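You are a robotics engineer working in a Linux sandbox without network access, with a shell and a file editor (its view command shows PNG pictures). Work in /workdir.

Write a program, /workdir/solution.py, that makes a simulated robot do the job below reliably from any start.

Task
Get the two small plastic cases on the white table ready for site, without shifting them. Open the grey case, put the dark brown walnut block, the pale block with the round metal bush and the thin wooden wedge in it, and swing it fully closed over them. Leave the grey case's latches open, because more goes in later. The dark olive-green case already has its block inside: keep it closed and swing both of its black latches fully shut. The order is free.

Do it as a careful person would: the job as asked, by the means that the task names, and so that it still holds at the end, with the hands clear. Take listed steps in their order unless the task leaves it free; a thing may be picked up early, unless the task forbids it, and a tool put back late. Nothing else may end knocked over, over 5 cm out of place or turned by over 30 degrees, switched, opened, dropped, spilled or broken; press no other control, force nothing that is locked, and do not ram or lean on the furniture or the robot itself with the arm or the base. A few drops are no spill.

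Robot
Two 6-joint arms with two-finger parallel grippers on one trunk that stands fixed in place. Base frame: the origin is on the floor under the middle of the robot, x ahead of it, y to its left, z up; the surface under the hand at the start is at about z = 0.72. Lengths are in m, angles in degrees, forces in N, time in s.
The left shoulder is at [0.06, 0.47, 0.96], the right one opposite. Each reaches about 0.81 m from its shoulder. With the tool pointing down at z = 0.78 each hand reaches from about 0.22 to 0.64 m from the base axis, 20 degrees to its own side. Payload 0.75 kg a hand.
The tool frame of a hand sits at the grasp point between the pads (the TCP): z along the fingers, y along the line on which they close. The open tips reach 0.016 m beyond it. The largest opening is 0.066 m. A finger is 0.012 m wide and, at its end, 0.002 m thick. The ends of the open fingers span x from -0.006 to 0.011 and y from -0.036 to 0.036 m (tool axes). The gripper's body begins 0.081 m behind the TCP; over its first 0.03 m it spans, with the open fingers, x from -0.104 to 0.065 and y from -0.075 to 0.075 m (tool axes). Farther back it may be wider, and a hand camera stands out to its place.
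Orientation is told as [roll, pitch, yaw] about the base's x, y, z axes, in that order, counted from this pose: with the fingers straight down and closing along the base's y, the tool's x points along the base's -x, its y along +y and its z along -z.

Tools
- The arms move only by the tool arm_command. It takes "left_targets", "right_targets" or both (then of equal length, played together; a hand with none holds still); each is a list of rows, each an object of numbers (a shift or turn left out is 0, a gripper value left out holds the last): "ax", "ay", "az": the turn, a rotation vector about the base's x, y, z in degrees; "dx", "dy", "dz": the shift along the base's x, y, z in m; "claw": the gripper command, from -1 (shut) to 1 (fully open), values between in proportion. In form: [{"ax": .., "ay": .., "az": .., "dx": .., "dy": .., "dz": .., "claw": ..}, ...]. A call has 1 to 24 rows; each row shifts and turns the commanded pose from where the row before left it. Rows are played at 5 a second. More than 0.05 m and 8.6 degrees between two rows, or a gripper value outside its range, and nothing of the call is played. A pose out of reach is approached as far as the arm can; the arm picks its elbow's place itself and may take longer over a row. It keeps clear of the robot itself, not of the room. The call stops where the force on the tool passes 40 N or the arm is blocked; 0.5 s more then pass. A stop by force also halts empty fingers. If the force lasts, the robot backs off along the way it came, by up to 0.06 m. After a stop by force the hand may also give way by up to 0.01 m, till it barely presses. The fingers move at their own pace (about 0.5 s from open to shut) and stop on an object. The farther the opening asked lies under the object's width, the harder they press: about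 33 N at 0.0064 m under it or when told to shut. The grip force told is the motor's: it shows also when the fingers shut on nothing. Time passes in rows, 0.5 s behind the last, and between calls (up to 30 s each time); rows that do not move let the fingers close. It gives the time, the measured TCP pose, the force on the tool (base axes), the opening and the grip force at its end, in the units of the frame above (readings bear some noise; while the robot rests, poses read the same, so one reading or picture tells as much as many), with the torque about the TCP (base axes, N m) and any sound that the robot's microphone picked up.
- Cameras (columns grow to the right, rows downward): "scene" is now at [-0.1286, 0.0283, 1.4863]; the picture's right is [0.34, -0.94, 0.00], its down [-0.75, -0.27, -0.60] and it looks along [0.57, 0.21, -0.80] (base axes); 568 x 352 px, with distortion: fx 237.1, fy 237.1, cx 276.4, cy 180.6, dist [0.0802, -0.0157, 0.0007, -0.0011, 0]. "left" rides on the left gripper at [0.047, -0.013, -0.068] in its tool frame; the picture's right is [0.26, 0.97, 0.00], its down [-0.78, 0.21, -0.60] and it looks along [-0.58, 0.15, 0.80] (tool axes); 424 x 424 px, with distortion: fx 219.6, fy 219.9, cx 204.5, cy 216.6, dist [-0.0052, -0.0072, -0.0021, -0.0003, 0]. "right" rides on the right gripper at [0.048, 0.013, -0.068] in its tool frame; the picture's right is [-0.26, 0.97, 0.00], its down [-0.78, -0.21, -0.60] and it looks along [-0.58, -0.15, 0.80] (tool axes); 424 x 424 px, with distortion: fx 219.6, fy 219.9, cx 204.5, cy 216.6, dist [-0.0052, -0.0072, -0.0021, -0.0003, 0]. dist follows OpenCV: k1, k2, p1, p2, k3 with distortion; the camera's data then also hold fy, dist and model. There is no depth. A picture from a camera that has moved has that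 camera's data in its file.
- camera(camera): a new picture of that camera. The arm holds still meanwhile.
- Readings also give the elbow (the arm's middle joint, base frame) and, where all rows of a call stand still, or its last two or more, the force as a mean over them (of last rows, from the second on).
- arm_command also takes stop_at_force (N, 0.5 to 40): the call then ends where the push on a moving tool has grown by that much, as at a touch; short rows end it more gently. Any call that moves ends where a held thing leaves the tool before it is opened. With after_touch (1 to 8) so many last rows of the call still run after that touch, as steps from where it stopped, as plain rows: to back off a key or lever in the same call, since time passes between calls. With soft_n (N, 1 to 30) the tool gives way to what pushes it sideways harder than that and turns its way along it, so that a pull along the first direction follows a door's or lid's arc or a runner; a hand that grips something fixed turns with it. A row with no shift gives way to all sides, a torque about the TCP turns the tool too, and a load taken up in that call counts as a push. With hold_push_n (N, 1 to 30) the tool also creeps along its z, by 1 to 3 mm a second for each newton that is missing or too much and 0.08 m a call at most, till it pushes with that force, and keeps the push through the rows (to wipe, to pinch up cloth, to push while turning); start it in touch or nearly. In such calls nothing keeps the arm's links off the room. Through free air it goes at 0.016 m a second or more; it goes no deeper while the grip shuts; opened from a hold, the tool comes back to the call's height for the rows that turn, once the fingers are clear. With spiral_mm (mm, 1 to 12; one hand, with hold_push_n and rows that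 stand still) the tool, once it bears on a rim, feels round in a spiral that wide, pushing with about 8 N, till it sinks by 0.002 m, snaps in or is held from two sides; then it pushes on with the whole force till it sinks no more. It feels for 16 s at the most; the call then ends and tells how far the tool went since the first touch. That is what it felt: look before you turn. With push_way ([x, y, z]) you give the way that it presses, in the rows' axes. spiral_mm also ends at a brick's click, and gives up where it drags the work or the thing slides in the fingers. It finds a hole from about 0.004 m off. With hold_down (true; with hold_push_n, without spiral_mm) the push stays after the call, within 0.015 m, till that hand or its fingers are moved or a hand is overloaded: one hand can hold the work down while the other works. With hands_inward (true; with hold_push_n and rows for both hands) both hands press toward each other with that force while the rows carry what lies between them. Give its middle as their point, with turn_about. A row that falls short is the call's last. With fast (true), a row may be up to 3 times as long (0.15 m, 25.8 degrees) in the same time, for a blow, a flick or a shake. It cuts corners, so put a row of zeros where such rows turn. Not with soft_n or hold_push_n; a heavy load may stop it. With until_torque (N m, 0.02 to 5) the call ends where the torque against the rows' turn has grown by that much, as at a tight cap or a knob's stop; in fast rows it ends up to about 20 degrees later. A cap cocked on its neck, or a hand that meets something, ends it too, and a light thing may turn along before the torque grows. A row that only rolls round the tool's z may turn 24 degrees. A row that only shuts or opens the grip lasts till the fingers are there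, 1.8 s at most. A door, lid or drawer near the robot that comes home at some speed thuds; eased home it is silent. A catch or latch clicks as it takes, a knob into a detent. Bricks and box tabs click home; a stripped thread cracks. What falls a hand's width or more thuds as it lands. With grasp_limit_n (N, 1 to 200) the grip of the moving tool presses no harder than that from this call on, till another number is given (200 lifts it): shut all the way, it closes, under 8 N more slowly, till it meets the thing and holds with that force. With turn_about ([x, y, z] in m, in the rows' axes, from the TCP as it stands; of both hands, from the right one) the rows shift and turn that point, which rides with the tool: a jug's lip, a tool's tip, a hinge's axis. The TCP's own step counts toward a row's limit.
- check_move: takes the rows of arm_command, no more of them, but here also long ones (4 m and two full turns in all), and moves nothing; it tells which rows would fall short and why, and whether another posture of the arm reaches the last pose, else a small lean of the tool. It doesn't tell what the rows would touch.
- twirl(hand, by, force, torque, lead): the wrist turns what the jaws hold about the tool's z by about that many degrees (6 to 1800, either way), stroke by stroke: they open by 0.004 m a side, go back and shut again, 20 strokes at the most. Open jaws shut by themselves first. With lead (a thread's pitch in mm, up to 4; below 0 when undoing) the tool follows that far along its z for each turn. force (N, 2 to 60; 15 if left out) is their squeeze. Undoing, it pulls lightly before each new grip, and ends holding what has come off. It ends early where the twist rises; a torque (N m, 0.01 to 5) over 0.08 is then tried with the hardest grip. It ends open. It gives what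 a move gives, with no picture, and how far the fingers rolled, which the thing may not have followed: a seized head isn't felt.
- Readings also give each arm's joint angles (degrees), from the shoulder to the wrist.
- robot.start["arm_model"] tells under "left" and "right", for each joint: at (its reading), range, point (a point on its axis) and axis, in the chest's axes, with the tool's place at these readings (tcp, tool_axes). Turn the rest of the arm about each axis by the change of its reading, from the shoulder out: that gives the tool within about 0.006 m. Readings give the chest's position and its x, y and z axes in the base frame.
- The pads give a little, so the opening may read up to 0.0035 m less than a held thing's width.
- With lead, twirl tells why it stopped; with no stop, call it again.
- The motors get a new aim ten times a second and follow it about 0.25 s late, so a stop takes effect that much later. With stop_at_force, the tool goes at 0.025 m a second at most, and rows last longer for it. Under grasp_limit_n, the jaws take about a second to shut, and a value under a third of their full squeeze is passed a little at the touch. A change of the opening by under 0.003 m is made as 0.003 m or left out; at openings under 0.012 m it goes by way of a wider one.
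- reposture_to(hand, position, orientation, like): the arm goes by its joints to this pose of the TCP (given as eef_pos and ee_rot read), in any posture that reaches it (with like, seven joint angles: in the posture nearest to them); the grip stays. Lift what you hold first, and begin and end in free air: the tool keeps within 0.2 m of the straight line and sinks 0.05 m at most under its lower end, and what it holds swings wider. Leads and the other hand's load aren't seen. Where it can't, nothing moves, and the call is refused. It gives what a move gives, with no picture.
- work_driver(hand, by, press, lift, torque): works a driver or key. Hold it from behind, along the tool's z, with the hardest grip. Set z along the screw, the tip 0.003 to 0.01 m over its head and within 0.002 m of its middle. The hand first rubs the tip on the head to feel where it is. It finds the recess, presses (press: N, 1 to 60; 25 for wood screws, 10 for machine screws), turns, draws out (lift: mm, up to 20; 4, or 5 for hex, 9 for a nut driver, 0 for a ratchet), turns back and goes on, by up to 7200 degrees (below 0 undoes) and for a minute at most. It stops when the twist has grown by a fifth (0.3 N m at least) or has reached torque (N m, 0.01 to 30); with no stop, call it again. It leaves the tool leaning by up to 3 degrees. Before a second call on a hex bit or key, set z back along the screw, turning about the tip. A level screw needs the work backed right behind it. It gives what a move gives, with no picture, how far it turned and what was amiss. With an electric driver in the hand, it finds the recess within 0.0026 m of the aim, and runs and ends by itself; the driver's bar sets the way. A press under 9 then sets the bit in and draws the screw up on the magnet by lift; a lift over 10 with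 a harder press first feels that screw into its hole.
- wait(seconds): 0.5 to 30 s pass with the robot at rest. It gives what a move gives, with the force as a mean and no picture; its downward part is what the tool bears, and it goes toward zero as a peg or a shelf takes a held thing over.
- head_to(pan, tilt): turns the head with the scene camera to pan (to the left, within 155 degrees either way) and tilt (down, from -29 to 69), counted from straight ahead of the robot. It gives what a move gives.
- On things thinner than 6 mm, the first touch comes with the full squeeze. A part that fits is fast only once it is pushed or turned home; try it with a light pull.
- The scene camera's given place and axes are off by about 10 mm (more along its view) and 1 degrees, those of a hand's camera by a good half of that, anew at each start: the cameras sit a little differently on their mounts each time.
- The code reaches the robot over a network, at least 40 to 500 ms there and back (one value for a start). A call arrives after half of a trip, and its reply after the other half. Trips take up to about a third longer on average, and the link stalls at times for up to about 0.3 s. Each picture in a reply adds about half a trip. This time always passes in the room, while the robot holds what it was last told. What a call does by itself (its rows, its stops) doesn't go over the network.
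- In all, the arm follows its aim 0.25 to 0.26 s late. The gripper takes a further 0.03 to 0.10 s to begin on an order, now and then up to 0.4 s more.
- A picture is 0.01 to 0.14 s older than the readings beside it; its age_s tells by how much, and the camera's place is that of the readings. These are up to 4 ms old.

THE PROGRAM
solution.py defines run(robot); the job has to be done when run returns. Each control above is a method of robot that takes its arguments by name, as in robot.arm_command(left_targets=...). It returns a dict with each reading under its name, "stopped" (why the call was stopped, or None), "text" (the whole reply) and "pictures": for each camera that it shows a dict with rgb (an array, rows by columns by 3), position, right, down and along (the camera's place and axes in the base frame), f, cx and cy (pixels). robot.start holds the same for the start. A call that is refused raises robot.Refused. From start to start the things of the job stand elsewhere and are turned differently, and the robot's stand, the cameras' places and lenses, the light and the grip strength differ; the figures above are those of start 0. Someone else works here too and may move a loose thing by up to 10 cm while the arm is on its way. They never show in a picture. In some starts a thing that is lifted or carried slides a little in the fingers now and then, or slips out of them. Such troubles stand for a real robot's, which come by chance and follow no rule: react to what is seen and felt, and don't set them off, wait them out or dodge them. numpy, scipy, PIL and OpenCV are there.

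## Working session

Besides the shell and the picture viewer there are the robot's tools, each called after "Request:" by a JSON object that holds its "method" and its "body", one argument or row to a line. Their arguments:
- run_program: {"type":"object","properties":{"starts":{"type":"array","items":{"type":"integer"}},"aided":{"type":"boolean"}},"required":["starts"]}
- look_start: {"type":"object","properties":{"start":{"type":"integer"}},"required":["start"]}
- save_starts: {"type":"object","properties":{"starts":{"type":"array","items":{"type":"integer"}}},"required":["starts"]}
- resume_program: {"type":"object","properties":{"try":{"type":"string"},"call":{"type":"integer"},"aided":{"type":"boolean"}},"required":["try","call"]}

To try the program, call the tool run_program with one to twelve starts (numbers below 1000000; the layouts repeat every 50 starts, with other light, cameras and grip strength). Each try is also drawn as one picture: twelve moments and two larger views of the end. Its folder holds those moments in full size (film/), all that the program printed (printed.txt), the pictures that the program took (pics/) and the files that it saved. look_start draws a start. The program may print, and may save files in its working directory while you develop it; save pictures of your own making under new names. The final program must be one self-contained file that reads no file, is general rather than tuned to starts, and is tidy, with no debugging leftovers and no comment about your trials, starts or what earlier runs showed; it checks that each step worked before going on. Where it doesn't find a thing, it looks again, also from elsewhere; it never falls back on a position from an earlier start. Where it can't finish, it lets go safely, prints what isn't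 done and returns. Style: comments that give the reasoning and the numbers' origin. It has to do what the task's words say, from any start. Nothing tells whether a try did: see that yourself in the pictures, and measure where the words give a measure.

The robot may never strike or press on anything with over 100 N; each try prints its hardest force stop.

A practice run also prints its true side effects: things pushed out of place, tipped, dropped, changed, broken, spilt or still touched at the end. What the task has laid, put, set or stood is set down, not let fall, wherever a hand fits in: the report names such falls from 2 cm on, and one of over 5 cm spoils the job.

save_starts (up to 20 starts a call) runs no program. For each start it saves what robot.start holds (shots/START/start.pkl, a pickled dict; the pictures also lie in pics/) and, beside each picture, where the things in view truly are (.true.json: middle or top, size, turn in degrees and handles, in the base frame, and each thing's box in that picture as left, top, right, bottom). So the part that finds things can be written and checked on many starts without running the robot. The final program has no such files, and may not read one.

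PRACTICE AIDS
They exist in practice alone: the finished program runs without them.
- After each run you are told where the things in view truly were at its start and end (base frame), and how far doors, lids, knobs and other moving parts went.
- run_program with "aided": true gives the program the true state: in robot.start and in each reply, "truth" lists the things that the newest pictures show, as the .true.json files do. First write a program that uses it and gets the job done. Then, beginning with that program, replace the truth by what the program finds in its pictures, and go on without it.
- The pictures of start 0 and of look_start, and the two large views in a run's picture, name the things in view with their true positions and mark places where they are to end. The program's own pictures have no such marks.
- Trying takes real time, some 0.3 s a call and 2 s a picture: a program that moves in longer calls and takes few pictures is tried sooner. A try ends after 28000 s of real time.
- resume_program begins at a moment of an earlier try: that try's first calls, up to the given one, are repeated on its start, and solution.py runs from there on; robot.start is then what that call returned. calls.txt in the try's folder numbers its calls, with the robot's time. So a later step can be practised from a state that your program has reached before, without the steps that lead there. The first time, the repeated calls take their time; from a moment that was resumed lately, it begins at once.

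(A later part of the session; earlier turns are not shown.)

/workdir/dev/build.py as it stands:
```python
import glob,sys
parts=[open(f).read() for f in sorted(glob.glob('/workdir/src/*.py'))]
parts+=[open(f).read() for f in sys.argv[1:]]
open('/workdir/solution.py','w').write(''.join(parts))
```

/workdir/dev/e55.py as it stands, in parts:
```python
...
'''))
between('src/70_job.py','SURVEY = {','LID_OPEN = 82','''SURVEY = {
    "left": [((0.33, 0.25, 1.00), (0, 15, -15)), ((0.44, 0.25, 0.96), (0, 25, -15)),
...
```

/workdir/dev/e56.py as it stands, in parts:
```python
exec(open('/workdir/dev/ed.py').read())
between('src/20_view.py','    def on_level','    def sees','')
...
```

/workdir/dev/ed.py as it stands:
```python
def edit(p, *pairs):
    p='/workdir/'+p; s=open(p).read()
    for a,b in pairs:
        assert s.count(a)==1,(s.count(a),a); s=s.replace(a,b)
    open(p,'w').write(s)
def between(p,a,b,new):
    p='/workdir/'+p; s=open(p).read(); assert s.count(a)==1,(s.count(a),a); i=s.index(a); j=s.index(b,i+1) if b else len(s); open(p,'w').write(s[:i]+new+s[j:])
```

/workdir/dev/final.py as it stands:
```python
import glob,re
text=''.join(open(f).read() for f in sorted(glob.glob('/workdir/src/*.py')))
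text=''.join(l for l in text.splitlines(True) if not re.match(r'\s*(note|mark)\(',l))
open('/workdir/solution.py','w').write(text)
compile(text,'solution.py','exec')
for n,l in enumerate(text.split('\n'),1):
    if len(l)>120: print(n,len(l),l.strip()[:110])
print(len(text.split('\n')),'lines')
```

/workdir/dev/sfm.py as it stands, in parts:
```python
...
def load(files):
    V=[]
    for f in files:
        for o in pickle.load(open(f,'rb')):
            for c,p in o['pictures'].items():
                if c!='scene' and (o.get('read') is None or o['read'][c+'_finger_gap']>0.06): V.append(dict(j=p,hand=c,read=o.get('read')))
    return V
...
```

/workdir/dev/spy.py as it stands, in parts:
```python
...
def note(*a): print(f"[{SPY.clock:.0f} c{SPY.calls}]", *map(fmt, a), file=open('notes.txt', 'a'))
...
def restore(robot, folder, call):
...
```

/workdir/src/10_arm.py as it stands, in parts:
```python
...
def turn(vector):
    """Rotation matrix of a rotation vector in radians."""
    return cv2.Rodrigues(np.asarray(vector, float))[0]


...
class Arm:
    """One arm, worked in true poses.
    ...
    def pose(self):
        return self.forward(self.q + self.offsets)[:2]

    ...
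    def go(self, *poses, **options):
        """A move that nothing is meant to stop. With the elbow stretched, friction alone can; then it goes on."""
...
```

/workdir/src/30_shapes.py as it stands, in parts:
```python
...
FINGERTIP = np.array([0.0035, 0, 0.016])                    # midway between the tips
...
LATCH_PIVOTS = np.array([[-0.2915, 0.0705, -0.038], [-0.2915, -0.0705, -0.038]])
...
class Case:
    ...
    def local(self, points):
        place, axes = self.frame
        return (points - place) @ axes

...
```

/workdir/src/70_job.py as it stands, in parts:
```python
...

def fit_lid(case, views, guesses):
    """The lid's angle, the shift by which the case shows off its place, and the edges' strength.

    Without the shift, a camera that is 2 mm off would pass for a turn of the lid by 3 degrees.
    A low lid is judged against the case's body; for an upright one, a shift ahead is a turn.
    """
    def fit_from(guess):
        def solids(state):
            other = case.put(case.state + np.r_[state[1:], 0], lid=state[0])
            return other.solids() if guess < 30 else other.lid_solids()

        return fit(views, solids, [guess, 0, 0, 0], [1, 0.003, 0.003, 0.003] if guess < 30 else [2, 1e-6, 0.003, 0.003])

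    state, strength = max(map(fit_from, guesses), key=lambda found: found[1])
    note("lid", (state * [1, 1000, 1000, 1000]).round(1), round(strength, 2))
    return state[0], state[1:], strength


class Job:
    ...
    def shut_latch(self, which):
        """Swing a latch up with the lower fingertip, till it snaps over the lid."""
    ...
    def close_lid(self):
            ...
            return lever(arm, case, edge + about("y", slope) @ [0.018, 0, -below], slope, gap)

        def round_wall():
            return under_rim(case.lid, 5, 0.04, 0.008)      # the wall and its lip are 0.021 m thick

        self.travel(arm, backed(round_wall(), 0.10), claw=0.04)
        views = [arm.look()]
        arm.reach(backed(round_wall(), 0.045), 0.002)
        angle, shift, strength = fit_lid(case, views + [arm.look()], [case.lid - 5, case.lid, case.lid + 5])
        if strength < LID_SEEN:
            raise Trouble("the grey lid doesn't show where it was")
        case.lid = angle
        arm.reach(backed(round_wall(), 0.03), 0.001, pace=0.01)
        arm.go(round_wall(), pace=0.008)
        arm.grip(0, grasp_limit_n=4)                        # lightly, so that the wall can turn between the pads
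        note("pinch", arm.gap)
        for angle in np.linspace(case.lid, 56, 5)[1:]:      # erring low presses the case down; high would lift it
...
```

```bash
cd /workdir && cat > dev/e57.py <<'EOF'
exec(open('/workdir/dev/ed.py').read())
edit('src/70_job.py',
('def fit_lid(case, views, guesses):','def fit_lid(case, views, guesses, trust=0.0):'),
('''    A low lid is judged against the case's body; for an upright one, a shift ahead is a turn.
''','''    A low lid is judged against the case's body; for an upright one, a shift ahead is a turn.
    From close by, the lid's outer edge can pass for its rim, 5 degrees on; so each degree away
    from the angle last seen may be counted against a fit, with trust.
'''),
('''    state, strength = max(map(fit_from, guesses), key=lambda found: found[1])
''','''    state, strength = max(map(fit_from, guesses), key=lambda found: found[1] - trust * abs(found[0][0] - case.lid))
'''),
('[case.lid - 5, case.lid, case.lid + 5])','[case.lid - 5, case.lid, case.lid + 5], 0.01)'))
EOF
python3 dev/e57.py; cat > dev/x2.py <<'EOF'
def main(robot):
    job = restore(robot, '036_start23', 50); go = Arm.go
    def logged(self, *poses, **kw):
        go(self, *poses, **kw)
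        T = SPY.camera(camera='scene')['truth']; T = T['things'] if isinstance(T, dict) else T
        note((job.olive.local(self.pose[0] + self.pose[1] @ (FINGERTIP - [0, np.sign(self.pose[1][2, 1]) * self.gap / 2, 0])) * 1000 - LATCH_PIVOTS[0] * 1000).round(1), ((self.pose[0] - poses[-1][0]) * 1000).round(1), [(t['name'][-8:], t.get('centre'), t.get('now'), t.get('tilt')) for t in T if 'hinge jig' in t['name'] or 'left latch' in t['name'] and t['centre'][1] < 0.1])
    Arm.go = logged
    job.shut_latch(0)
EOF
python3 dev/build.py dev/spy.py dev/x2.py
```

```text
(no output)
```

Request:
{"method": "resume_program", "body": {
  "try": "036_start23",
  "call": 50,
  "aided": true
}}

```text
start 23: the program ran to its end; ended at 109 s after 39 calls; force stops 0; side effects: none; picture: runs/037_start23/film.png
truly, at the start (base frame, m): rough walnut block middle [0.488, 0.401, 0.74], turned -105.0 degrees; bushed block middle [0.355, 0.25, 0.741], turned 90.0 degrees; left latch middle [0.424, -0.02, 0.804], turned to 70.0 degrees (shut 0.0, open 70.0); right latch middle [0.424, -0.161, 0.804], turned to 70.0 degrees (shut 0.0, open 70.0); oak wedge middle [0.35, 0.09, 0.729], turned 90.0 degrees; right latch middle [0.415, 0.133, 0.765], turned to 70.0 degrees (shut 0.0, open 70.0); brass bush middle [0.354, 0.25, 0.765], slid to 0.0 (shut 0.0, open 0.016); left latch middle [0.414, 0.274, 0.765], turned to 70.0 degrees (shut 0.0, open 70.0); hinge jig case lid middle [0.598, -0.09, 0.854], turned to -0.0 degrees (shut 0.0, open 105.0); pull jig case lid middle [0.587, 0.205, 0.815], turned to -0.0 degrees (shut 0.0, open 105.0); shop rag middle [0.518, 0.151, 0.721], its own corners [[0.664, 0.04, 0.721], [0.622, 0.295, 0.721], [0.382, 0.26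, 0.721], [0.423, 0.004, 0.721]], 100% lying open; hinge jig case middle [0.579, -0.09, 0.776], turned -90.0 degrees; pull jig case middle [0.569, 0.205, 0.757], turned -90.0 degrees; nut driver middle [0.385, 0.579, 0.853], turned 90.0 degrees
truly, at the end (base frame, m): rough walnut block middle [0.488, 0.401, 0.74], turned -105.0 degrees; bushed block middle [0.355, 0.25, 0.741], turned 90.0 degrees; left latch middle [0.451, -0.02, 0.825], turned to 0.1 degrees (shut 0.0, open 70.0); right latch middle [0.451, -0.161, 0.824], turned to 0.0 degrees (shut 0.0, open 70.0); oak wedge middle [0.35, 0.09, 0.729], turned 90.0 degrees; right latch middle [0.415, 0.133, 0.765], turned to 70.0 degrees (shut 0.0, open 70.0); hinge jig case lid middle [0.598, -0.09, 0.854], turned to -0.0 degrees (shut 0.0, open 105.0); hinge jig case middle [0.579, -0.09, 0.776], turned -90.0 degrees; nut driver middle [0.385, 0.579, 0.853], turned 90.0 degrees; shop rag middle [0.518, 0.151, 0.721], its own corners [[0.664, 0.04, 0.721], [0.622, 0.295, 0.721], [0.382, 0.26, 0.721], [0.423, 0.004, 0.721]], 100% lying open; brass bush middle [0.354, 0.25, 0.765], slid to 0.0 (shut 0.0, open 0.016); pull jig case lid middle [0.587, 0.205, 0.815], turned to -0.0 degrees (shut 0.0, open 105.0); left latch middle [0.414, 0.274, 0.765], turned to 70.0 degrees (shut 0.0, open 70.0); pull jig case middle [0.569, 0.205, 0.757], turned -90.0 degrees; tool tote middle [0.449, 0.711, 0.888], turned 90.0 degrees
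truly, parts that move: left latch turns from 0 (shut) to 70 (open) degrees: 70 at the start, 0.1 to 70 on the way, 0.1 at the end; right latch turns from 0 (shut) to 70 (open) degrees: 70 at the start, 0 to 70 on the way, 0 at the end; right latch turns from 0 (shut) to 70 (open) degrees: 70 at the start, 70 to 70 on the way, 70 at the end; brass bush slides from 0 (shut) to 16 (open) mm: 0 at the start, 0 to 0 on the way, 0 at the end; left latch turns from 0 (shut) to 70 (open) degrees: 70 at the start, 70 to 70 on the way, 70 at the end; hinge jig case lid turns from 0 (shut) to 105 (open) degrees: -0 at the start, -0 to -0 on the way, -0 at the end; pull jig case lid turns from 0 (shut) to 105 (open) degrees: -0 at the start, -0 to -0 on the way, -0 at the end
cpu 1
```

```bash
cd /workdir && cut -c1-240 runs/037_start23/notes.txt
```

```text
[84 c52] [-126.5   -0.9   49.1] [ 1.5 -0.6 -4.2] [('ft latch', [0.424, -0.02, 0.804], 70.0, None), ('case lid', [0.598, -0.09, 0.854], -0.0, None), ('jig case', [0.579, -0.09, 0.776], None, 0)]
[85 c55] [-83.   -1.9  18.7] [-4.  -1.8 -0.1] [('ft latch', [0.424, -0.02, 0.804], 70.0, None), ('case lid', [0.598, -0.09, 0.854], -0.0, None), ('jig case', [0.579, -0.09, 0.776], None, 0)]
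[86 c57] [-78.2  -0.   18.4] [ 0.8 -0.1 -0.4] [('ft latch', [0.424, -0.02, 0.804], 70.0, None), ('case lid', [0.598, -0.09, 0.854], -0.0, None), ('jig case', [0.579, -0.09, 0.776], None, 0)]
[86 c58] refit olive case [-0.9 -1.8  0.1 -0.2] 0.54
[88 c60] [-68.    0.    8.7] [-1.2  0.1 -1.5] [('ft latch', [0.424, -0.02, 0.804], 70.0, None), ('case lid', [0.598, -0.09, 0.854], -0.0, None), ('jig case', [0.579, -0.09, 0.776], None, 0)]
[89 c62] [-67.7   0.9  10.1] [-0.9  1.  -0.2] [('ft latch', [0.424, -0.02, 0.804], 70.0, None), ('case lid', [0.598, -0.09, 0.854], -0.0, None), ('jig case', [0.579, -0.09, 0.776], None, 0)]
[90 c64] [-65.2  -0.5  10.7] [ 1.3 -0.6  0.6] [('ft latch', [0.424, -0.02, 0.804], 70.0, None), ('case lid', [0.598, -0.09, 0.854], -0.0, None), ('jig case', [0.579, -0.09, 0.776], None, 0)]
[92 c66] [-68.9   0.9  10.6] [-2.3  0.7  0.5] [('ft latch', [0.424, -0.02, 0.804], 70.0, None), ('case lid', [0.598, -0.09, 0.854], -0.0, None), ('jig case', [0.579, -0.09, 0.776], None, 0)]
[93 c68] [-68.    0.3   8.5] [-1.1  0.4 -1.7] [('ft latch', [0.424, -0.02, 0.804], 70.0, None), ('case lid', [0.598, -0.09, 0.854], -0.0, None), ('jig case', [0.579, -0.09, 0.776], None, 0)]
[95 c70] [-45.9  -0.4  -5.1] [ 0.3 -0.5 -0.9] [('ft latch', [0.424, -0.02, 0.804], 70.0, None), ('case lid', [0.598, -0.09, 0.854], -0.0, None), ('jig case', [0.579, -0.09, 0.776], None, 0)]
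[97 c72] [-42.    0.8   9.3] [ 0.3  0.8 -0.8] [('ft latch', [0.427, -0.02, 0.809], 59.3, None), ('case lid', [0.598, -0.09, 0.854], -0.0, None), ('jig case', [0.579, -0.09, 0.776], None, 0)]
[98 c74] [-37.1   1.2  21.4] [0.8 1.1 1.2] [('ft latch', [0.431, -0.02, 0.816], 43.6, None), ('case lid', [0.598, -0.091, 0.854], -0.0, None), ('jig case', [0.579, -0.09, 0.776], None, 0)]
[100 c76] [-33.1   0.8  27.6] [-1.5  0.8 -1.1] [('ft latch', [0.434, -0.02, 0.818], 36.0, None), ('case lid', [0.598, -0.09, 0.854], -0.0, None), ('jig case', [0.579, -0.09, 0.776], None, 0)]
[102 c78] [-25.1   0.8  34.6] [-0.2  0.7  0.2] [('ft latch', [0.439, -0.02, 0.822], 23.9, None), ('case lid', [0.598, -0.091, 0.854], -0.0, None), ('jig case', [0.579, -0.09, 0.776], None, 0)]
[103 c80] [-18.2  -0.4  38.7] [ 0.1 -0.3  0.7] [('ft latch', [0.443, -0.02, 0.823], 14.9, None), ('case lid', [0.598, -0.091, 0.854], -0.0, None), ('jig case', [0.579, -0.09, 0.777], None, 0)]
[104 c82] [-13.1  -2.2  37. ] [ 0.2 -2.1 -3. ] [('ft latch', [0.444, -0.02, 0.823], 13.4, None), ('case lid', [0.598, -0.09, 0.854], -0.0, None), ('jig case', [0.579, -0.09, 0.776], None, 0)]
[106 c83] HEARD click
[106 c84] [-9.3 -0.4 39.8] [ 0.5 -0.3 -1.2] [('ft latch', [0.451, -0.02, 0.825], 0.1, None), ('case lid', [0.598, -0.09, 0.854], -0.0, None), ('jig case', [0.579, -0.09, 0.776], None, 0)]
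[107 c86] [-19.2   1.9  41.8] [0.4 1.8 2.6] [('ft latch', [0.451, -0.02, 0.825], 0.1, None), ('case lid', [0.598, -0.09, 0.854], -0.0, None), ('jig case', [0.579, -0.09, 0.776], None, 0)]
[109 c88] [-51.3   0.6  64.2] [1.  0.5 2.1] [('ft latch', [0.451, -0.02, 0.825], 0.1, None), ('case lid', [0.598, -0.09, 0.854], -0.0, None), ('jig case', [0.579, -0.09, 0.776], None, 0)]
[109 c89] latch 0 10 [(0, np.float64(0.49)), (14, np.float64(0.47)), (22, np.float64(0.37)), (42, np.float64(0.26)), (57, np.float64(0.14)), (66, np.float64(0.2))]
```

```bash
cd /workdir && ls runs/036_start27; cat > dev/t45.py <<'EOF'
import pickle,glob,numpy as np
np.set_printoptions(suppress=True,linewidth=200)
for d in sorted(glob.glob('/workdir/runs/036_start*')):
    M=pickle.load(open(d+'/moves.pkl','rb')); m=[m for m in M if m['kw'].get('pace')==0.003]
    pull=[m for m in M if m['kw'].get('free')==False][-4:]
    print(d[-7:],'slide z',np.array([x['err'][2] for x in m]).round(4)*1000,'Fz',np.array([x['F'][2] for x in m]),'x',np.array([x['err'][0] for x in m]).round(4)*1000,'| pull x',np.array([x['err'][0] for x in pull]).round(4)*1000,'z',np.array([x['err'][2] for x in pull]).round(4)*1000)
EOF
python3 dev/t45.py; grep "lid \[" runs/036_start2[27]/notes.txt | cut -c1-100
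```

```text
calls.txt
film
film.png
log.pkl
moves.pkl
notes.txt
pics
printed.txt
solution.py
start21 slide z [-0.4  1.2  1.9  0.4] Fz [-11.2 -10.9  -9.   -9.1] x [ 0.9 -0.   0.5 -0.2] | pull x [-0.6 -1.2 -1.7 -1.8] z [1.5 1.4 1.  2. ]
start22 slide z [-1.5  0.4  1.2  0.7] Fz [-10.7 -11.2  -9.7  -9.8] x [ 2.  -1.2  0.4 -0.3] | pull x [ 1.   1.3  0.5 -0.4] z [3.4 3.8 4.3 5.2]
start23 slide z [-1.5 -0.   1.8  1.9] Fz [-11.5 -11.   -9.5  -9.3] x [ 1.5 -0.6 -0.1  0.9] | pull x [ 1.8 -0.1 -0.2  0.2] z [3.1 3.6 3.7 4.5]
start24 slide z [-1.5  0.1  1.8  0.3] Fz [-10.6 -12.6 -10.6 -10. ] x [ 0.9  0.3 -0.2 -0.1] | pull x [ 0.8 -0.5  0.2 -0.2] z [3.5 2.9 2.7 3.6]
start25 slide z [-2.1  0.2  2.1  2.1] Fz [-11.9 -10.5  -4.1 -10.1] x [ 0.7  0.7 -0.   0.4] | pull x [ 2.2  1.  -0.5  0.2] z [2.7 2.6 1.7 2.7]
start26 slide z [-0.3 -0.1  1.3  1.9] Fz [-11.4 -11.6 -12.7 -11.3] x [-0.   0.6  0.9  1. ] | pull x [ 0.1  0.1 -1.  -0.2] z [2.8 3.1 2.9 3.5]
start27 slide z [-1.3  0.3 -0.7  2.7] Fz [-11.4 -10.    1.4  -9.8] x [ 0.8  0.3 -0.9  0.7] | pull x [ 0.9  1.   1.4 -0.3] z [3.1 3.4 3.4 4. ]
start28 slide z [-0.4  0.   2.1  0.7] Fz [-11.7 -11.7 -11.4 -10.4] x [-0.1  0.2  1.2 -0.1] | pull x [ 0.9  0.1 -0.8 -0. ] z [1.3 0.9 0.8 1.8]
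start29 slide z [-0.3 -0.5  2.2  0.2] Fz [-12.6 -12.  -11.5 -11.5] x [0.8 1.2 0.1 0.3] | pull x [ 0.9 -0.4 -1.6 -1. ] z [2.7 2.4 1.5 2.3]
start30 slide z [-0.7  0.5 -0.1  2.1] Fz [-10.8 -12.2  -8.  -10. ] x [ 1.7 -0.   0.1  2.1] | pull x [-0.1 -1.6 -0.8 -1.5] z [3.1 2.7 3.2 3.3]
runs/036_start22/notes.txt:[186 c95] lid [82.8 -0.   2.8 -1. ] 0.58
runs/036_start22/notes.txt:[380 c191] lid [82.3 -0.   2.5  1.9] 0.52
runs/036_start22/notes.txt:[432 c214] lid [-0.  -1.9  2.1  0.4] 0.61
runs/036_start27/notes.txt:[151 c92] lid [82.2  0.   2.8 -1.3] 0.53
runs/036_start27/notes.txt:[300 c188] lid [82.2 -0.   1.7 -2.1] 0.49
runs/036_start27/notes.txt:[343 c210] lid [ 0.2 -1.9  1.4 -1.8] 0.5
```

```bash
cd /workdir && ls && ls dev src && python3 dev/final.py && wc -l solution.py && cat src/00_head.py
```

```text
dev
pics
runs
shots
solution.py
src
start0
dev:
a.txt
b.txt
base0.py
build.py
c.txt
collect.py
dbg.py
digest.py
drop.py
e1.py
e2.py
e3.py
e4.py
e5.py
e50.py
e51.py
e52.py
e53.py
e54.py
e55.py
e56.py
e57.py
e6.py
e7.py
e8.py
ed.py
final.py
kin.py
lib.py
log3.pkl
log4.pkl
m1.png
m2.png
mont.py
mounts.pkl
mounts2.pkl
mounts3.pkl
ov.py
pm.py
sfm.py
sfm0.pkl
spy.py
summ.py
t1.py
t10.py
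t11.py
t12.py
t13.py
t14.py
t15.py
t16.py
t17.py
t18.py
t19.py
t2.py
t20.py
t21.py
t22.py
t23.py
t24.py
t25.py
t26.py
t27.py
t28.py
t29.py
t3.py
t30.py
t31.py
t32.py
t33.py
t34.py
t35.py
t36.py
t37.py
t38.py
t39.py
t4.py
t40.py
t41.py
t42.py
t43.py
t44.py
t45.py
t5.py
t6.py
t7.py
t8.py
t9.py
x1.py
x1a.py
x2.py

src:
00_head.py
10_arm.py
20_view.py
30_shapes.py
40_calib.py
50_find.py
60_plan.py
70_job.py
1663 lines
1662 solution.py
"""Pack three wooden pieces into the grey case and close it, and latch the olive case.

The arms read their poses several degrees wrong, while the jaws clear a block by only 3 mm a side.
So the program first takes pictures with both hand cameras from many places, and calibrates the
arms on them. It finds the cases and the pieces by fitting the edges of their shapes to these
pictures, and fits them again from close by before it touches one.

The right hand swings the olive case's latches shut. The left hand opens the grey case, sets the
pieces down in it and closes it. The cases are light and stand loose, so lid and latches are led
along their arcs. Each step is checked by picture, grip or sound; after one that fails, the hand
draws back, looks the table over again and goes on from what it sees.

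A pose is a pair (place, axes) in the base frame. Lengths are in m, except where mm are named.
"""
```

```bash
cd /workdir && cat src/70_job.py
```

```text
# ---------------------------------------------------------------- the job

# Tool places and [roll, pitch, yaw] for looking over the table. They turn each joint both ways,
# which the calibration needs. The last of each list is where that hand waits.
SURVEY = {
    "left": [((0.33, 0.25, 1.00), (0, 15, -15)), ((0.44, 0.25, 0.96), (0, 25, -15)),
             ((0.44, 0.36, 0.96), (0, 12, -50)), ((0.32, 0.36, 1.05), (-15, 5, -30)),
             ((0.27, 0.28, 0.93), (0, -12, 0)), ((0.30, 0.14, 0.97), (12, 5, 15)),
             ((0.38, 0.12, 0.96), (15, 5, 45)), ((0.33, 0.12, 1.04), (0, 12, -20)),
             ((0.30, 0.36, 1.02), (0, 10, 0))],
    "right": [((0.33, -0.09, 1.02), (0, 12, 15)), ((0.40, -0.12, 0.97), (0, 18, 15)),
              ((0.40, -0.24, 0.98), (0, 12, 50)), ((0.32, -0.24, 1.07), (15, 5, 30)),
              ((0.26, -0.12, 0.95), (0, -12, 0)), ((0.28, -0.02, 0.99), (-5, 5, -15)),
              ((0.34, 0.00, 0.98), (8, -5, -40)), ((0.30, -0.32, 1.02), (0, 10, 20))]}
LID_OPEN = 82       # the lid's weight is over the hinge here, and it is still clear of what stands behind
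LID_SHUT = 1.2      # a picture tells the lid's angle to about a degree
CASE_SEEN = 0.42    # a case's edges have a strength of 0.5 to 0.6 where it stands
LID_SEEN = 0.3      # and an open lid's alone 0.5 to 0.7, with fewer things near to mistake for it


def survey_poses(arm):
    return [(np.array(place), tool_axes(*angles)) for place, angles in SURVEY[arm.side]]


def lever(arm, case, point, slope, gap=FULL_GAP):
    """The tool's pose that has its lower fingertip at a point of the case's frame.

    The jaws stand one over the other and point at the hinge, sloping down by that many degrees.
    Each hand is rolled to the side on which its wrist has room.
    """
    axes = about("y", slope - 90) @ about("z", -90 if arm.side == "left" else 90) @ TOOL_DOWN
    tip = FINGERTIP - [0, np.sign(axes[2, 1]) * gap / 2, 0]
    return joined(case.frame, (point - axes @ tip, axes))


def fit_case(case, views, guess, spread):
    """The case's state near a guess that may be off by spread (m), and its edges' strength."""
    return fit(views, lambda state: case.put(state).solids(), guess, [spread, spread, min(spread, 0.003), 300 * spread])


def fit_lid(case, views, guesses, trust=0.0):
    """The lid's angle, the shift by which the case shows off its place, and the edges' strength.

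    Without the shift, a camera that is 2 mm off would pass for a turn of the lid by 3 degrees.
    A low lid is judged against the case's body; for an upright one, a shift ahead is a turn.
    From close by, the lid's outer edge can pass for its rim, 5 degrees on; so each degree away
    from the angle last seen may be counted against a fit, with trust.
    """
    def fit_from(guess):
        def solids(state):
            other = case.put(case.state + np.r_[state[1:], 0], lid=state[0])
            return other.solids() if guess < 30 else other.lid_solids()

        return fit(views, solids, [guess, 0, 0, 0], [1, 0.003, 0.003, 0.003] if guess < 30 else [2, 1e-6, 0.003, 0.003])

    state, strength = max(map(fit_from, guesses), key=lambda found: found[1] - trust * abs(found[0][0] - case.lid))
    note("lid", (state * [1, 1000, 1000, 1000]).round(1), round(strength, 2))
    return state[0], state[1:], strength


class Job:
    def __init__(self, robot):
        self.robot = robot
        self.left, self.right = Arm(robot, "left"), Arm(robot, "right")
        self.grey, self.olive = Case("grey case", 74), Case("olive case", 113)
        self.pieces, self.clutter = pieces(), []

    # ------------------------------------------------------------ getting about

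    def obstacles(self, without=None):
        things = [self.grey, self.olive] + [piece for piece in self.pieces if piece.pose is not None]
        solids = [solid for thing in things if thing is not without for solid in thing.solids()]
        return [ROBOT_BASE] + self.clutter + solids

    def travel(self, arm, goal, carried=None, claw=None, least=0.003):
        """Go to a pose by the lowest way that is as clear of things as its ends or 0.02 m, else by the clearest."""
        obstacles = self.obstacles(carried) + [TABLE_TOP]
        load = carried.solids(joined(inverted(arm.pose), carried.pose)) if carried else []

        def room(pose, q):
            moving = hand_at(pose, max(arm.gap, claw or 0)) + moved(load, *pose) + forearm_at(arm, q)
            return clearance(moving, obstacles)

        start, end = arm.pose, arm.solve(goal)
        if end is None or room(goal, end) < least:
            raise Trouble(f"the {arm.side} hand can't get to {goal[0].round(3)}")
        enough = min(0.02, room(start, arm.q + arm.offsets) - 0.002, room(goal, end) - 0.002)
        best = (min(enough, 0.008), None)
        for height, aside in itertools.product((0, 0.86, 0.90, 0.95, 1.0), ([0, 0, 0], [-0.08, 0, 0], [0, -0.08, 0])):
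            corners = [(np.r_[place[:2], max(place[2], height)] + aside, axes) for place, axes in (start, goal)]
            way = arm.way(*corners, goal)
            narrowest = min(room(*step) for step in way) if way else -np.inf
            if narrowest >= best[0]:
                best = narrowest, way
            if narrowest >= enough:
                break
        if best[1] is None:
            raise Trouble(f"the {arm.side} hand finds no clear way to {goal[0].round(3)}")
        arm.go(*[pose for pose, _ in best[1]], claw=claw)

    def views_from(self, arm, poses):
        """Pictures from those of the poses that are open to the hand."""
        views = []
        for pose in poses:
            with contextlib.suppress(Trouble):
                self.travel(arm, pose, claw=FULL_GAP, least=0.02)
                views.append(arm.look())
        return views or [arm.look()]

    def withdraw(self, arm):
        """Let go, and draw the hand back along its fingers if it is down among the things."""
        arm.grip(min(arm.gap + 0.008, FULL_GAP), grasp_limit_n=200)
        if clearance(hand_at(arm.pose, arm.gap), self.obstacles() + [TABLE_TOP]) < 0.025:
            for goal in (backed(arm.pose, 0.07), raised(arm.pose, 0.07)):
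                if arm.solve(goal) is not None:
                    arm.move(goal, pace=0.01)
                    return

    # ------------------------------------------------------------ finding things

    def survey(self):
        """Calibrate both arms and find the cases and the pieces; if need be, again from a little higher."""
        arms = [self.left, self.right]
        views = [View(arm, self.robot.start["pictures"][arm.side]) for arm in arms]
        self.right.go(survey_poses(self.right)[-1], claw=FULL_GAP)
        for rise in (0, 0.02, 0.04):
            for arm in arms:
                for pose in survey_poses(arm):
                    arm.go(raised(pose, rise), pace=0.04, claw=FULL_GAP)
                    views.append(arm.look())
            if calibrate(arms, views) and self.find_case(self.grey, views) and self.find_case(self.olive, views):
                own = [[view for view in views if view.arm is arm] for arm in arms]
                for arm, its, case in zip(arms, own, (self.grey, self.olive)):      # a good camera gives a case 0.6
                    arm.clarity *= fit_case(case, its, case.state, 0.002)[1] / 0.6
                self.clutter = tall_things(views, [self.grey, self.olive])
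                self.find_pieces(own[0])
                return
            views = []
        raise Trouble("the cases are nowhere to be seen")

    def find_case(self, case, views):
        """Find a case with its lid as it was last seen; says whether it did."""
        guesses = case_guesses(views, case, 3) if case.lid < 30 else [case.state]
        state, _ = max((fit_case(case, views, guess, 0.006) for guess in guesses), key=lambda found: found[1])
        state, strength = fit_case(case, views, state, 0.002)
        note(case.name, state.round(4), round(strength, 2))
        if strength > CASE_SEEN:
            case.state = state
        return strength > CASE_SEEN

    def refit_case(self, case, views):
        """Correct a case's place from near views, which share the arm's present error."""
        state, strength = fit_case(case, views, case.state, 0.003)
        note("refit", case.name, ((state - case.state) * [1000, 1000, 1000, 1]).round(1), round(strength, 2))
        if strength < CASE_SEEN:
            raise Trouble(f"the {case.name} doesn't show where it was")
        case.state = state

    def find_pieces(self, views):
        """Search for the loose pieces: the big ones first, so that the wedge isn't taken for a part of them."""
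        loose = self.loose()
        for piece in loose:
            piece.pose = None
        for piece in self.pieces:
            if piece not in loose:      # it is in the case, but a falling one may have nudged it
                spread = [0.008, 0.008, 0.002, 0, 0, 8]
                strength, pose = fit_piece(views, piece, piece.pose, spread, self.obstacles(piece))
                piece.pose = pose if strength > piece.least else piece.pose
        for piece in loose[::-1]:
            strength, pose = (find_tumbled if piece.failed else find_piece)(views, piece, self.obstacles())
            note(piece.name, pose, round(strength, 2), truth_of(piece))
            piece.pose = pose if strength > piece.least else None

    def look_again(self, arm, shift):
        """Find out afresh how things stand on that arm's side, from the first places shifted by so much."""
        views = self.views_from(arm, [(place + shift, axes) for place, axes in survey_poses(arm)])
        if arm is self.right:
            self.find_case(self.olive, views)
            return
        angle, _, strength = fit_lid(self.grey, views, range(0, 106, 7))
        self.grey.lid = max(angle, 0.0) if strength > LID_SEEN else 0.0
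        self.find_case(self.grey, views)
        self.find_pieces(views)

    # ------------------------------------------------------------ the olive case's latches

    def shut_latch(self, which):
        """Swing a latch up with the lower fingertip, till it snaps over the lid."""
        arm, case = self.right, self.olive

        def behind(angle, out=0.0):
            """The tip is just under the latch's tab. While the latch leans out, that tab rests on the sloping pad."""
            off = np.interp(angle, [0, 10, 30, 55, 70], [0.001, 0.0025, 0.0062, 0.0095, 0.0127]) + out
            return lever(arm, case, LATCH_PIVOTS[which] + about("y", -angle) @ [-off, 0, 0.042], 35)

        self.travel(arm, backed(behind(LATCH_OPEN, 0.007), 0.10), claw=FULL_GAP)
        views = [arm.look()]
        arm.reach(backed(behind(LATCH_OPEN, 0.007), 0.04), 0.002)
        self.refit_case(case, views + [arm.look()])
        arm.reach(backed(behind(LATCH_OPEN, 0.007), 0.025), 0.001, pace=0.01)
        arm.go(behind(LATCH_OPEN, 0.007), pace=0.006)
        arm.heard = ""
        for angle in (62, 50, 38, 28, 20, 14, 10, 7, 4, 1, -2):     # small steps at the end, so as not to push the case
            arm.go(behind(angle), pace=0.004)
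            if "click" in arm.heard:
                break
        arm.go(behind(angle, 0.01), pace=0.004)
        arm.go(backed(behind(angle, 0.01), 0.04), pace=0.01)
        view, body = arm.look(), case.lid_solids() + moved(case.body + case.front, *case.frame)
        fits = [fit([view], lambda state: case.put(latches=[state[0]] * 2).latch_solids(which), [guess], [2], body)
                for guess in (0, 12, 25, 40, 55, LATCH_OPEN)]
        seen = max(fits, key=lambda found: found[1])[0][0]
        note("latch", which, angle, [(round(a[0]), round(b, 2)) for a, b in fits])
        if seen > (20 if "click" in arm.heard else 3):              # the picture tells small angles less surely
            case.latches[which] = seen
            raise Trouble("a latch of the olive case has not taken")
        case.latches[which] = 0

    # ------------------------------------------------------------ the grey lid

    def open_lid(self):
        """Lift the lid by its lip with the lower fingertip, along its arc."""
        arm, case = self.left, self.grey
        first = max(case.lid - 1, 0)

        def under_lip(angle, out=0.0):
            """The tip goes in 6 mm under the middle of the lip, and meets it over the first 5 degrees."""
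            return lever(arm, case, about("y", angle) @ [-0.2885 - out, 0, 0.001 + 0.006 * min((angle - first) / 5, 1)],
                         np.interp(angle, [20, LID_OPEN], [35, 18]))

        self.travel(arm, backed(under_lip(first, 0.012), 0.08), claw=FULL_GAP)
        views = [arm.look()]
        arm.reach(backed(under_lip(first, 0.012), 0.03), 0.002)
        self.refit_case(case, views + [arm.look()])
        arm.reach(under_lip(first, 0.014), 0.0008, pace=0.01)
        arm.go(under_lip(first), pace=0.004)
        angles = [first] + [angle for angle in (4, 12, 22, 34, 46, 58, 68, 76, LID_OPEN) if angle > first + 2]
        for a, b in zip(angles, angles[1:]):        # in short moves, each of which corrects the last one's lag
            arm.go(*[under_lip(angle) for angle in np.linspace(a, b, 5)[1:]], pace=0.008)
        arm.go(backed(under_lip(LID_OPEN), 0.03), pace=0.006)
        arm.go(backed(under_lip(LID_OPEN), 0.10))
        angle, _, strength = fit_lid(case, [arm.look()], [LID_OPEN])
        if strength < LID_SEEN:
            raise Trouble("the grey lid has not stayed open")
        case.lid = angle

    def close_lid(self):
        """Pinch the lid's front wall and draw it over; then let it ride down on the lower pad.

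        Upright, the lid has to be pulled. Under 55 degrees its weight takes over, and the jaws
        open and turn to the slope at which the finger can be drawn out from under it.
        """
        arm, case, shift = self.left, self.grey, np.zeros(3)

        def under_rim(angle, slope, gap, below=0.0):
            """The lower pad bears the front wall's inner or outer edge, 0.018 m behind its tip."""
            edge = about("y", angle) @ [-0.276 if angle > slope else -0.2825, 0, 0] + shift * angle / LID_OPEN
            return lever(arm, case, edge + about("y", slope) @ [0.018, 0, -below], slope, gap)

        def round_wall():
            return under_rim(case.lid, 5, 0.04, 0.008)      # the wall and its lip are 0.021 m thick

        self.travel(arm, backed(round_wall(), 0.10), claw=0.04)
        views = [arm.look()]
        arm.reach(backed(round_wall(), 0.045), 0.002)
        angle, shift, strength = fit_lid(case, views + [arm.look()], [case.lid - 5, case.lid, case.lid + 5], 0.01)
        if strength < LID_SEEN:
            raise Trouble("the grey lid doesn't show where it was")
        case.lid = angle
        arm.reach(backed(round_wall(), 0.03), 0.001, pace=0.01)
        arm.go(round_wall(), pace=0.008)
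        arm.grip(0, grasp_limit_n=4)                        # lightly, so that the wall can turn between the pads
        note("pinch", arm.gap)
        for angle in np.linspace(case.lid, 56, 5)[1:]:      # erring low presses the case down; high would lift it
            arm.go(under_rim(angle, 5, 0.021), pace=0.008, free=False)
            note("   pull", arm.gap, ((arm.pose[0] - under_rim(angle, 5, 0.021)[0]) * 1000).round(1), arm.force)
            if arm.gap < 0.01:
                raise Trouble("the grey lid is not between the fingers")
        for angle, slope, gap in zip((53, 50, 46, 42, 36), (8, 14, 22, 30, 35), (0.025, 0.033, 0.045, 0.058, FULL_GAP)):
            arm.go(under_rim(angle, slope, gap), pace=0.008, claw=gap, grasp_limit_n=200)
        for a, b in ((36, 24), (24, 12), (12, 6), (6, 3)):
            arm.go(*[under_rim(angle, 35, FULL_GAP) for angle in np.linspace(a, b, 4)[1:]], pace=0.008)
        # As the finger draws out, the lip slides down its pad till the lid is home.
        for x, z in ((-0.278, 0.004), (-0.285, 0.003), (-0.292, 0.001), (-0.305, 0)):
            arm.go(lever(arm, case, np.array([x, 0, z]), 35), pace=0.003)
        arm.go(backed(arm.pose, 0.05), pace=0.01)
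        angle, _, strength = fit_lid(case, [arm.look()], (0, 3, 6, 10))
        if strength < CASE_SEEN or angle > LID_SHUT:
            raise Trouble("the grey lid is not fully closed")
        case.lid = 0.0

    # ------------------------------------------------------------ the pieces

    def is_packed(self, piece):
        """Whether a piece was last seen between the grey case's walls and low enough for the lid."""
        if piece.pose is None:
            return False
        corners = self.grey.local(all_corners(piece.solids()))
        within = (corners[:, :2] > INSIDE[:, 0] - 0.006) & (corners[:, :2] < INSIDE[:, 1] + 0.006)
        return within.all() and corners[:, 2].max() < 0.016     # the hollow lid has room for that much

    def loose(self):
        """The pieces that have yet to be set down in the case."""
        return [piece for piece in self.pieces if piece.fallen or not self.is_packed(piece)]

    def free_spots(self, piece):
        """Places for a piece, the best first, that leave those of the pieces still to come free."""
        others = [other.solids() if self.is_packed(other) else other.at_home(self.grey)
                  for other in self.pieces if other is not piece]
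        free, (wedge, _, walnut) = spots(piece, self.grey, sum(others, [])), self.pieces
        if piece is wedge and walnut not in self.loose():
            free += spots_on(walnut, wedge)
        return sorted(free, key=lambda spot: spot[0])

    def choose(self):
        """The next piece and its grasp: in the order of the list, but one that a neighbour cramps may wait."""
        options, loose = [], [piece for piece in self.loose() if piece.pose is not None]
        for piece in loose:
            grasp = best_grasp(self.left, piece, self.free_spots(piece), self.obstacles(piece))
            if grasp:
                neighbours = [solid for other in loose if other is not piece for solid in other.solids()]
                if grasp.room > 0.006 and grasp.cost < 3 or clearance(piece.solids(), neighbours) >= 0.03:
                    return piece, grasp
                options.append((piece, grasp))
            elif self.is_packed(piece):
                piece.fallen = False
                raise Trouble(f"the {piece.name} fell into the case, and there is no room to lift it and set it down")
        if not options:
            raise Trouble(f"there is no room to grasp the {loose[0].name}" if loose else
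                          f"the {self.loose()[0].name} is nowhere to be seen")
        return options[0]

    def approach(self, piece, grasp):
        """Bring the open hand over a piece. Returns False if things have been moved and the plan is out of date."""
        arm = self.left
        self.travel(arm, backed(joined(piece.pose, grasp.hold), 0.07), claw=grasp.gap)
        for length in (0.07, grasp.depth + 0.012):
            arm.reach(backed(joined(piece.pose, grasp.hold), length), 0.002, pace=0.015)
            views, changed = [arm.look()], False
            for thing in [piece] + [other for other in self.loose() if other is not piece and other.pose is not None]:
                strength, pose = follow_piece(views, thing, self.obstacles(thing))
                note("near", thing.name, pose, round(strength, 2), truth_of(thing))
                if strength < thing.least and thing is piece:
                    raise Trouble(f"the {piece.name} doesn't show where it was")
                far = strength > thing.least + 0.05 * (thing is not piece) and apart(pose, thing.pose) > 0.012
                if thing is piece or far and np.linalg.norm(pose[0] - piece.pose[0]) < 0.13:
                    thing.pose, changed = pose, changed or far
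            if changed:
                arm.go(backed(arm.pose, 0.075 - length))
                return False
        return True

    def holds(self, grasp):
        """The pads give a little, so the opening reads up to 3.5 mm less than the width."""
        return grasp.width - 0.005 < self.left.gap < grasp.width + 0.003

    def pick(self, piece, grasp):
        """Go down round the piece and grip it."""
        arm, tool = self.left, joined(piece.pose, grasp.hold)
        arm.reach(backed(tool, grasp.depth + 0.005), 0.0008, pace=0.006)
        if not all(arm.feel(backed(tool, length), 0.006) for length in (grasp.depth - 0.009, 0)):
            raise Trouble(f"a finger has met something beside the {piece.name}")
        arm.grip(0)
        note("gap", arm.gap)
        if not self.holds(grasp):
            raise Trouble(f"the {piece.name} is not between the fingers as it should be")
        grasp.hold = joined(inverted(piece.pose), arm.pose)

    def lift(self, piece, grasp):
        """Take the held piece out from under what overhangs it, and up."""
        arm, tool = self.left, self.left.pose
        if grasp.shift[:2].any():
            arm.go(raised(tool, grasp.shift[2]), (tool[0] + grasp.shift, tool[1]), pace=0.005)
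        arm.go((tool[0] + grasp.shift + (CARRY - grasp.shift[2]) * UP, tool[1]), pace=0.015)
        self.refit_hold(piece, grasp)

    def refit_hold(self, piece, grasp):
        """See how the piece sits, since it can slide along the pads and swing between them; says whether it shows."""
        view = self.left.look()

        def held(state):
            return joined(joined((view.tcp, view.tool), (state[:3], about("y", state[3]))), inverted(grasp.hold))

        fits = [fit([view], lambda state: piece.solids(held(state)), guess, [0.004, 0.001, 0.004, 4], (), piece.colour)
                for guess in itertools.product((0, -0.012, 0.012), (0,), (0, 0.012), (0, -14, 14))]
        state, strength = max(fits, key=lambda found: found[1] + 0.03 * (found is fits[0]))     # a near tie: no slide
        note("in hand", (state * [1000, 1000, 1000, 1]).round(1), round(strength, 2), round(fits[0][1], 2), "gap", self.left.gap, held(state), truth_of(piece))
        if not self.holds(grasp):
            raise Trouble(f"the {piece.name} has slipped out")
        piece.pose = held(state)
        grasp.hold = joined(inverted(piece.pose), (view.tcp, view.tool))
        return strength > 0.8 * piece.least

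    def set_down(self, piece, grasp, spot):
        """Lower the held piece on to a spot; says whether it got there."""
        arm = self.left
        self.travel(arm, raised(joined(spot, grasp.hold), CARRY), piece)
        if not self.refit_hold(piece, grasp):
            return False
        tool = joined(spot, grasp.hold)
        arm.reach(raised(tool, CARRY), 0.004)
        if not all(arm.feel(raised(tool, height), 0.01) for height in (0.06, 0.035, 0.012)):
            arm.go(raised(tool, CARRY), pace=0.015)
            return False
        arm.feel(tool, 0.004)
        return self.holds(grasp)

    def pack(self):
        """Try to get one more piece into the case. A way to grasp it that has failed is avoided from then on."""
        piece, grasp = self.choose()
        note("pack", piece.name, "cost", round(grasp.cost, 1), "room", round(grasp.room * 1000), "hold", (grasp.hold[0] * 1000).round(), "shift", (grasp.shift * 1000).round())
        try:
            if self.approach(piece, grasp):
                self.transfer(piece, grasp)
        except Trouble:
            piece.failed.append(grasp.tool)
            raise

    def transfer(self, piece, grasp):
        """Move a piece into the case. If it can't be set down there, it goes back to where it was."""
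        arm, origin, placed = self.left, (piece.pose[0] + grasp.shift * [1, 1, 0], piece.pose[1]), False
        self.pick(piece, grasp)
        try:
            self.lift(piece, grasp)
            _, spot = best_spot(arm, grasp.hold, grasp.release, self.free_spots(piece), self.obstacles(piece))
            placed = spot is not None and self.set_down(piece, grasp, spot)
        finally:
            if not placed and self.holds(grasp):
                self.put_back(piece, grasp, origin)
            piece.pose, piece.fallen = None, not self.holds(grasp)
        if not placed:
            raise Trouble(f"the {piece.name} could not be set down in the case")
        arm.grip(grasp.release)
        arm.go(raised(joined(spot, grasp.hold), 0.04), pace=0.01)
        arm.go(raised(joined(spot, grasp.hold), CARRY))
        strength, pose = fit_piece([arm.look()], piece, spot, [0.004, 0.004, 0.003, 0, 0, 3], self.obstacles())
        note("set", pose, ((pose[0] - spot[0]) * 1000).round(1), round(strength, 2), truth_of(piece))
        if strength < piece.least:
            raise Trouble(f"the {piece.name} doesn't show where it was set down")
        piece.pose = pose

    def put_back(self, piece, grasp, origin):
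        """Lower a piece that is still held to where it came from or, failing that, to what is under it."""
        arm = self.left
        with contextlib.suppress(Trouble):
            arm.go(raised(arm.pose, max(joined(origin, grasp.hold)[0][2] + CARRY - arm.pose[0][2], 0)), pace=0.015)
            piece.pose = joined(arm.pose, inverted(grasp.hold))
            self.travel(arm, raised(joined(origin, grasp.hold), CARRY), piece)
        while self.holds(grasp) and arm.feel(raised(arm.pose, -0.012), 0.006):
            pass

    # ------------------------------------------------------------ the whole

    def persist(self, arm, next_step, failures):
        """Do steps while there are any. After one that fails, draw back and look again, up to so many times."""
        for _ in range(failures + 12):      # five steps at the most, and new plans for pieces that were moved
            step = next_step()
            if step is None:
                break
            try:
                mark(self)
                step()
            except (Trouble, self.robot.Refused) as trouble:
                print(f"A step failed: {trouble}.")
                note("TROUBLE", trouble)
                self.withdraw(arm)
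                failures -= 1
                if failures == 0:
                    break
                mark(self)
                self.look_again(arm, about("z", 135 * failures) @ [0.02, 0, 0])
        self.travel(arm, survey_poses(arm)[-1], claw=FULL_GAP)

    def olive_step(self):
        return next((functools.partial(self.shut_latch, which) for which in (1, 0) if self.olive.latches[which]), None)

    def grey_step(self):
        """A lid that is left part open is opened fully first: only then does it stay, and offer its wall."""
        if self.loose():
            return self.pack if self.grey.lid > 75 else self.open_lid
        return self.close_lid if self.grey.lid > 60 else self.open_lid if self.grey.lid > LID_SHUT else None

    def undone(self):
        return ([f"the {piece.name} is not in the grey case" for piece in self.loose()]
                + ["the grey case is not closed"] * int(self.grey.lid > LID_SHUT)
                + ["a latch of the olive case is not shut"] * np.count_nonzero(self.olive.latches))


def run(robot):
    job = Job(robot)
    try:
        job.survey()
        job.persist(job.right, job.olive_step, 3)
        job.persist(job.left, job.grey_step, 8)
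    except (Trouble, robot.Refused) as trouble:
        print(f"Stopped: {trouble}.")
    print("Not done: " + "; ".join(job.undone()) + "." if job.undone() else "Done.")
```

```bash
cd /workdir && python3 dev/build.py dev/spy.py && python3 -c "import ast;ast.parse(open('solution.py').read())" && wc -l solution.py
```

```text
1752 solution.py
```

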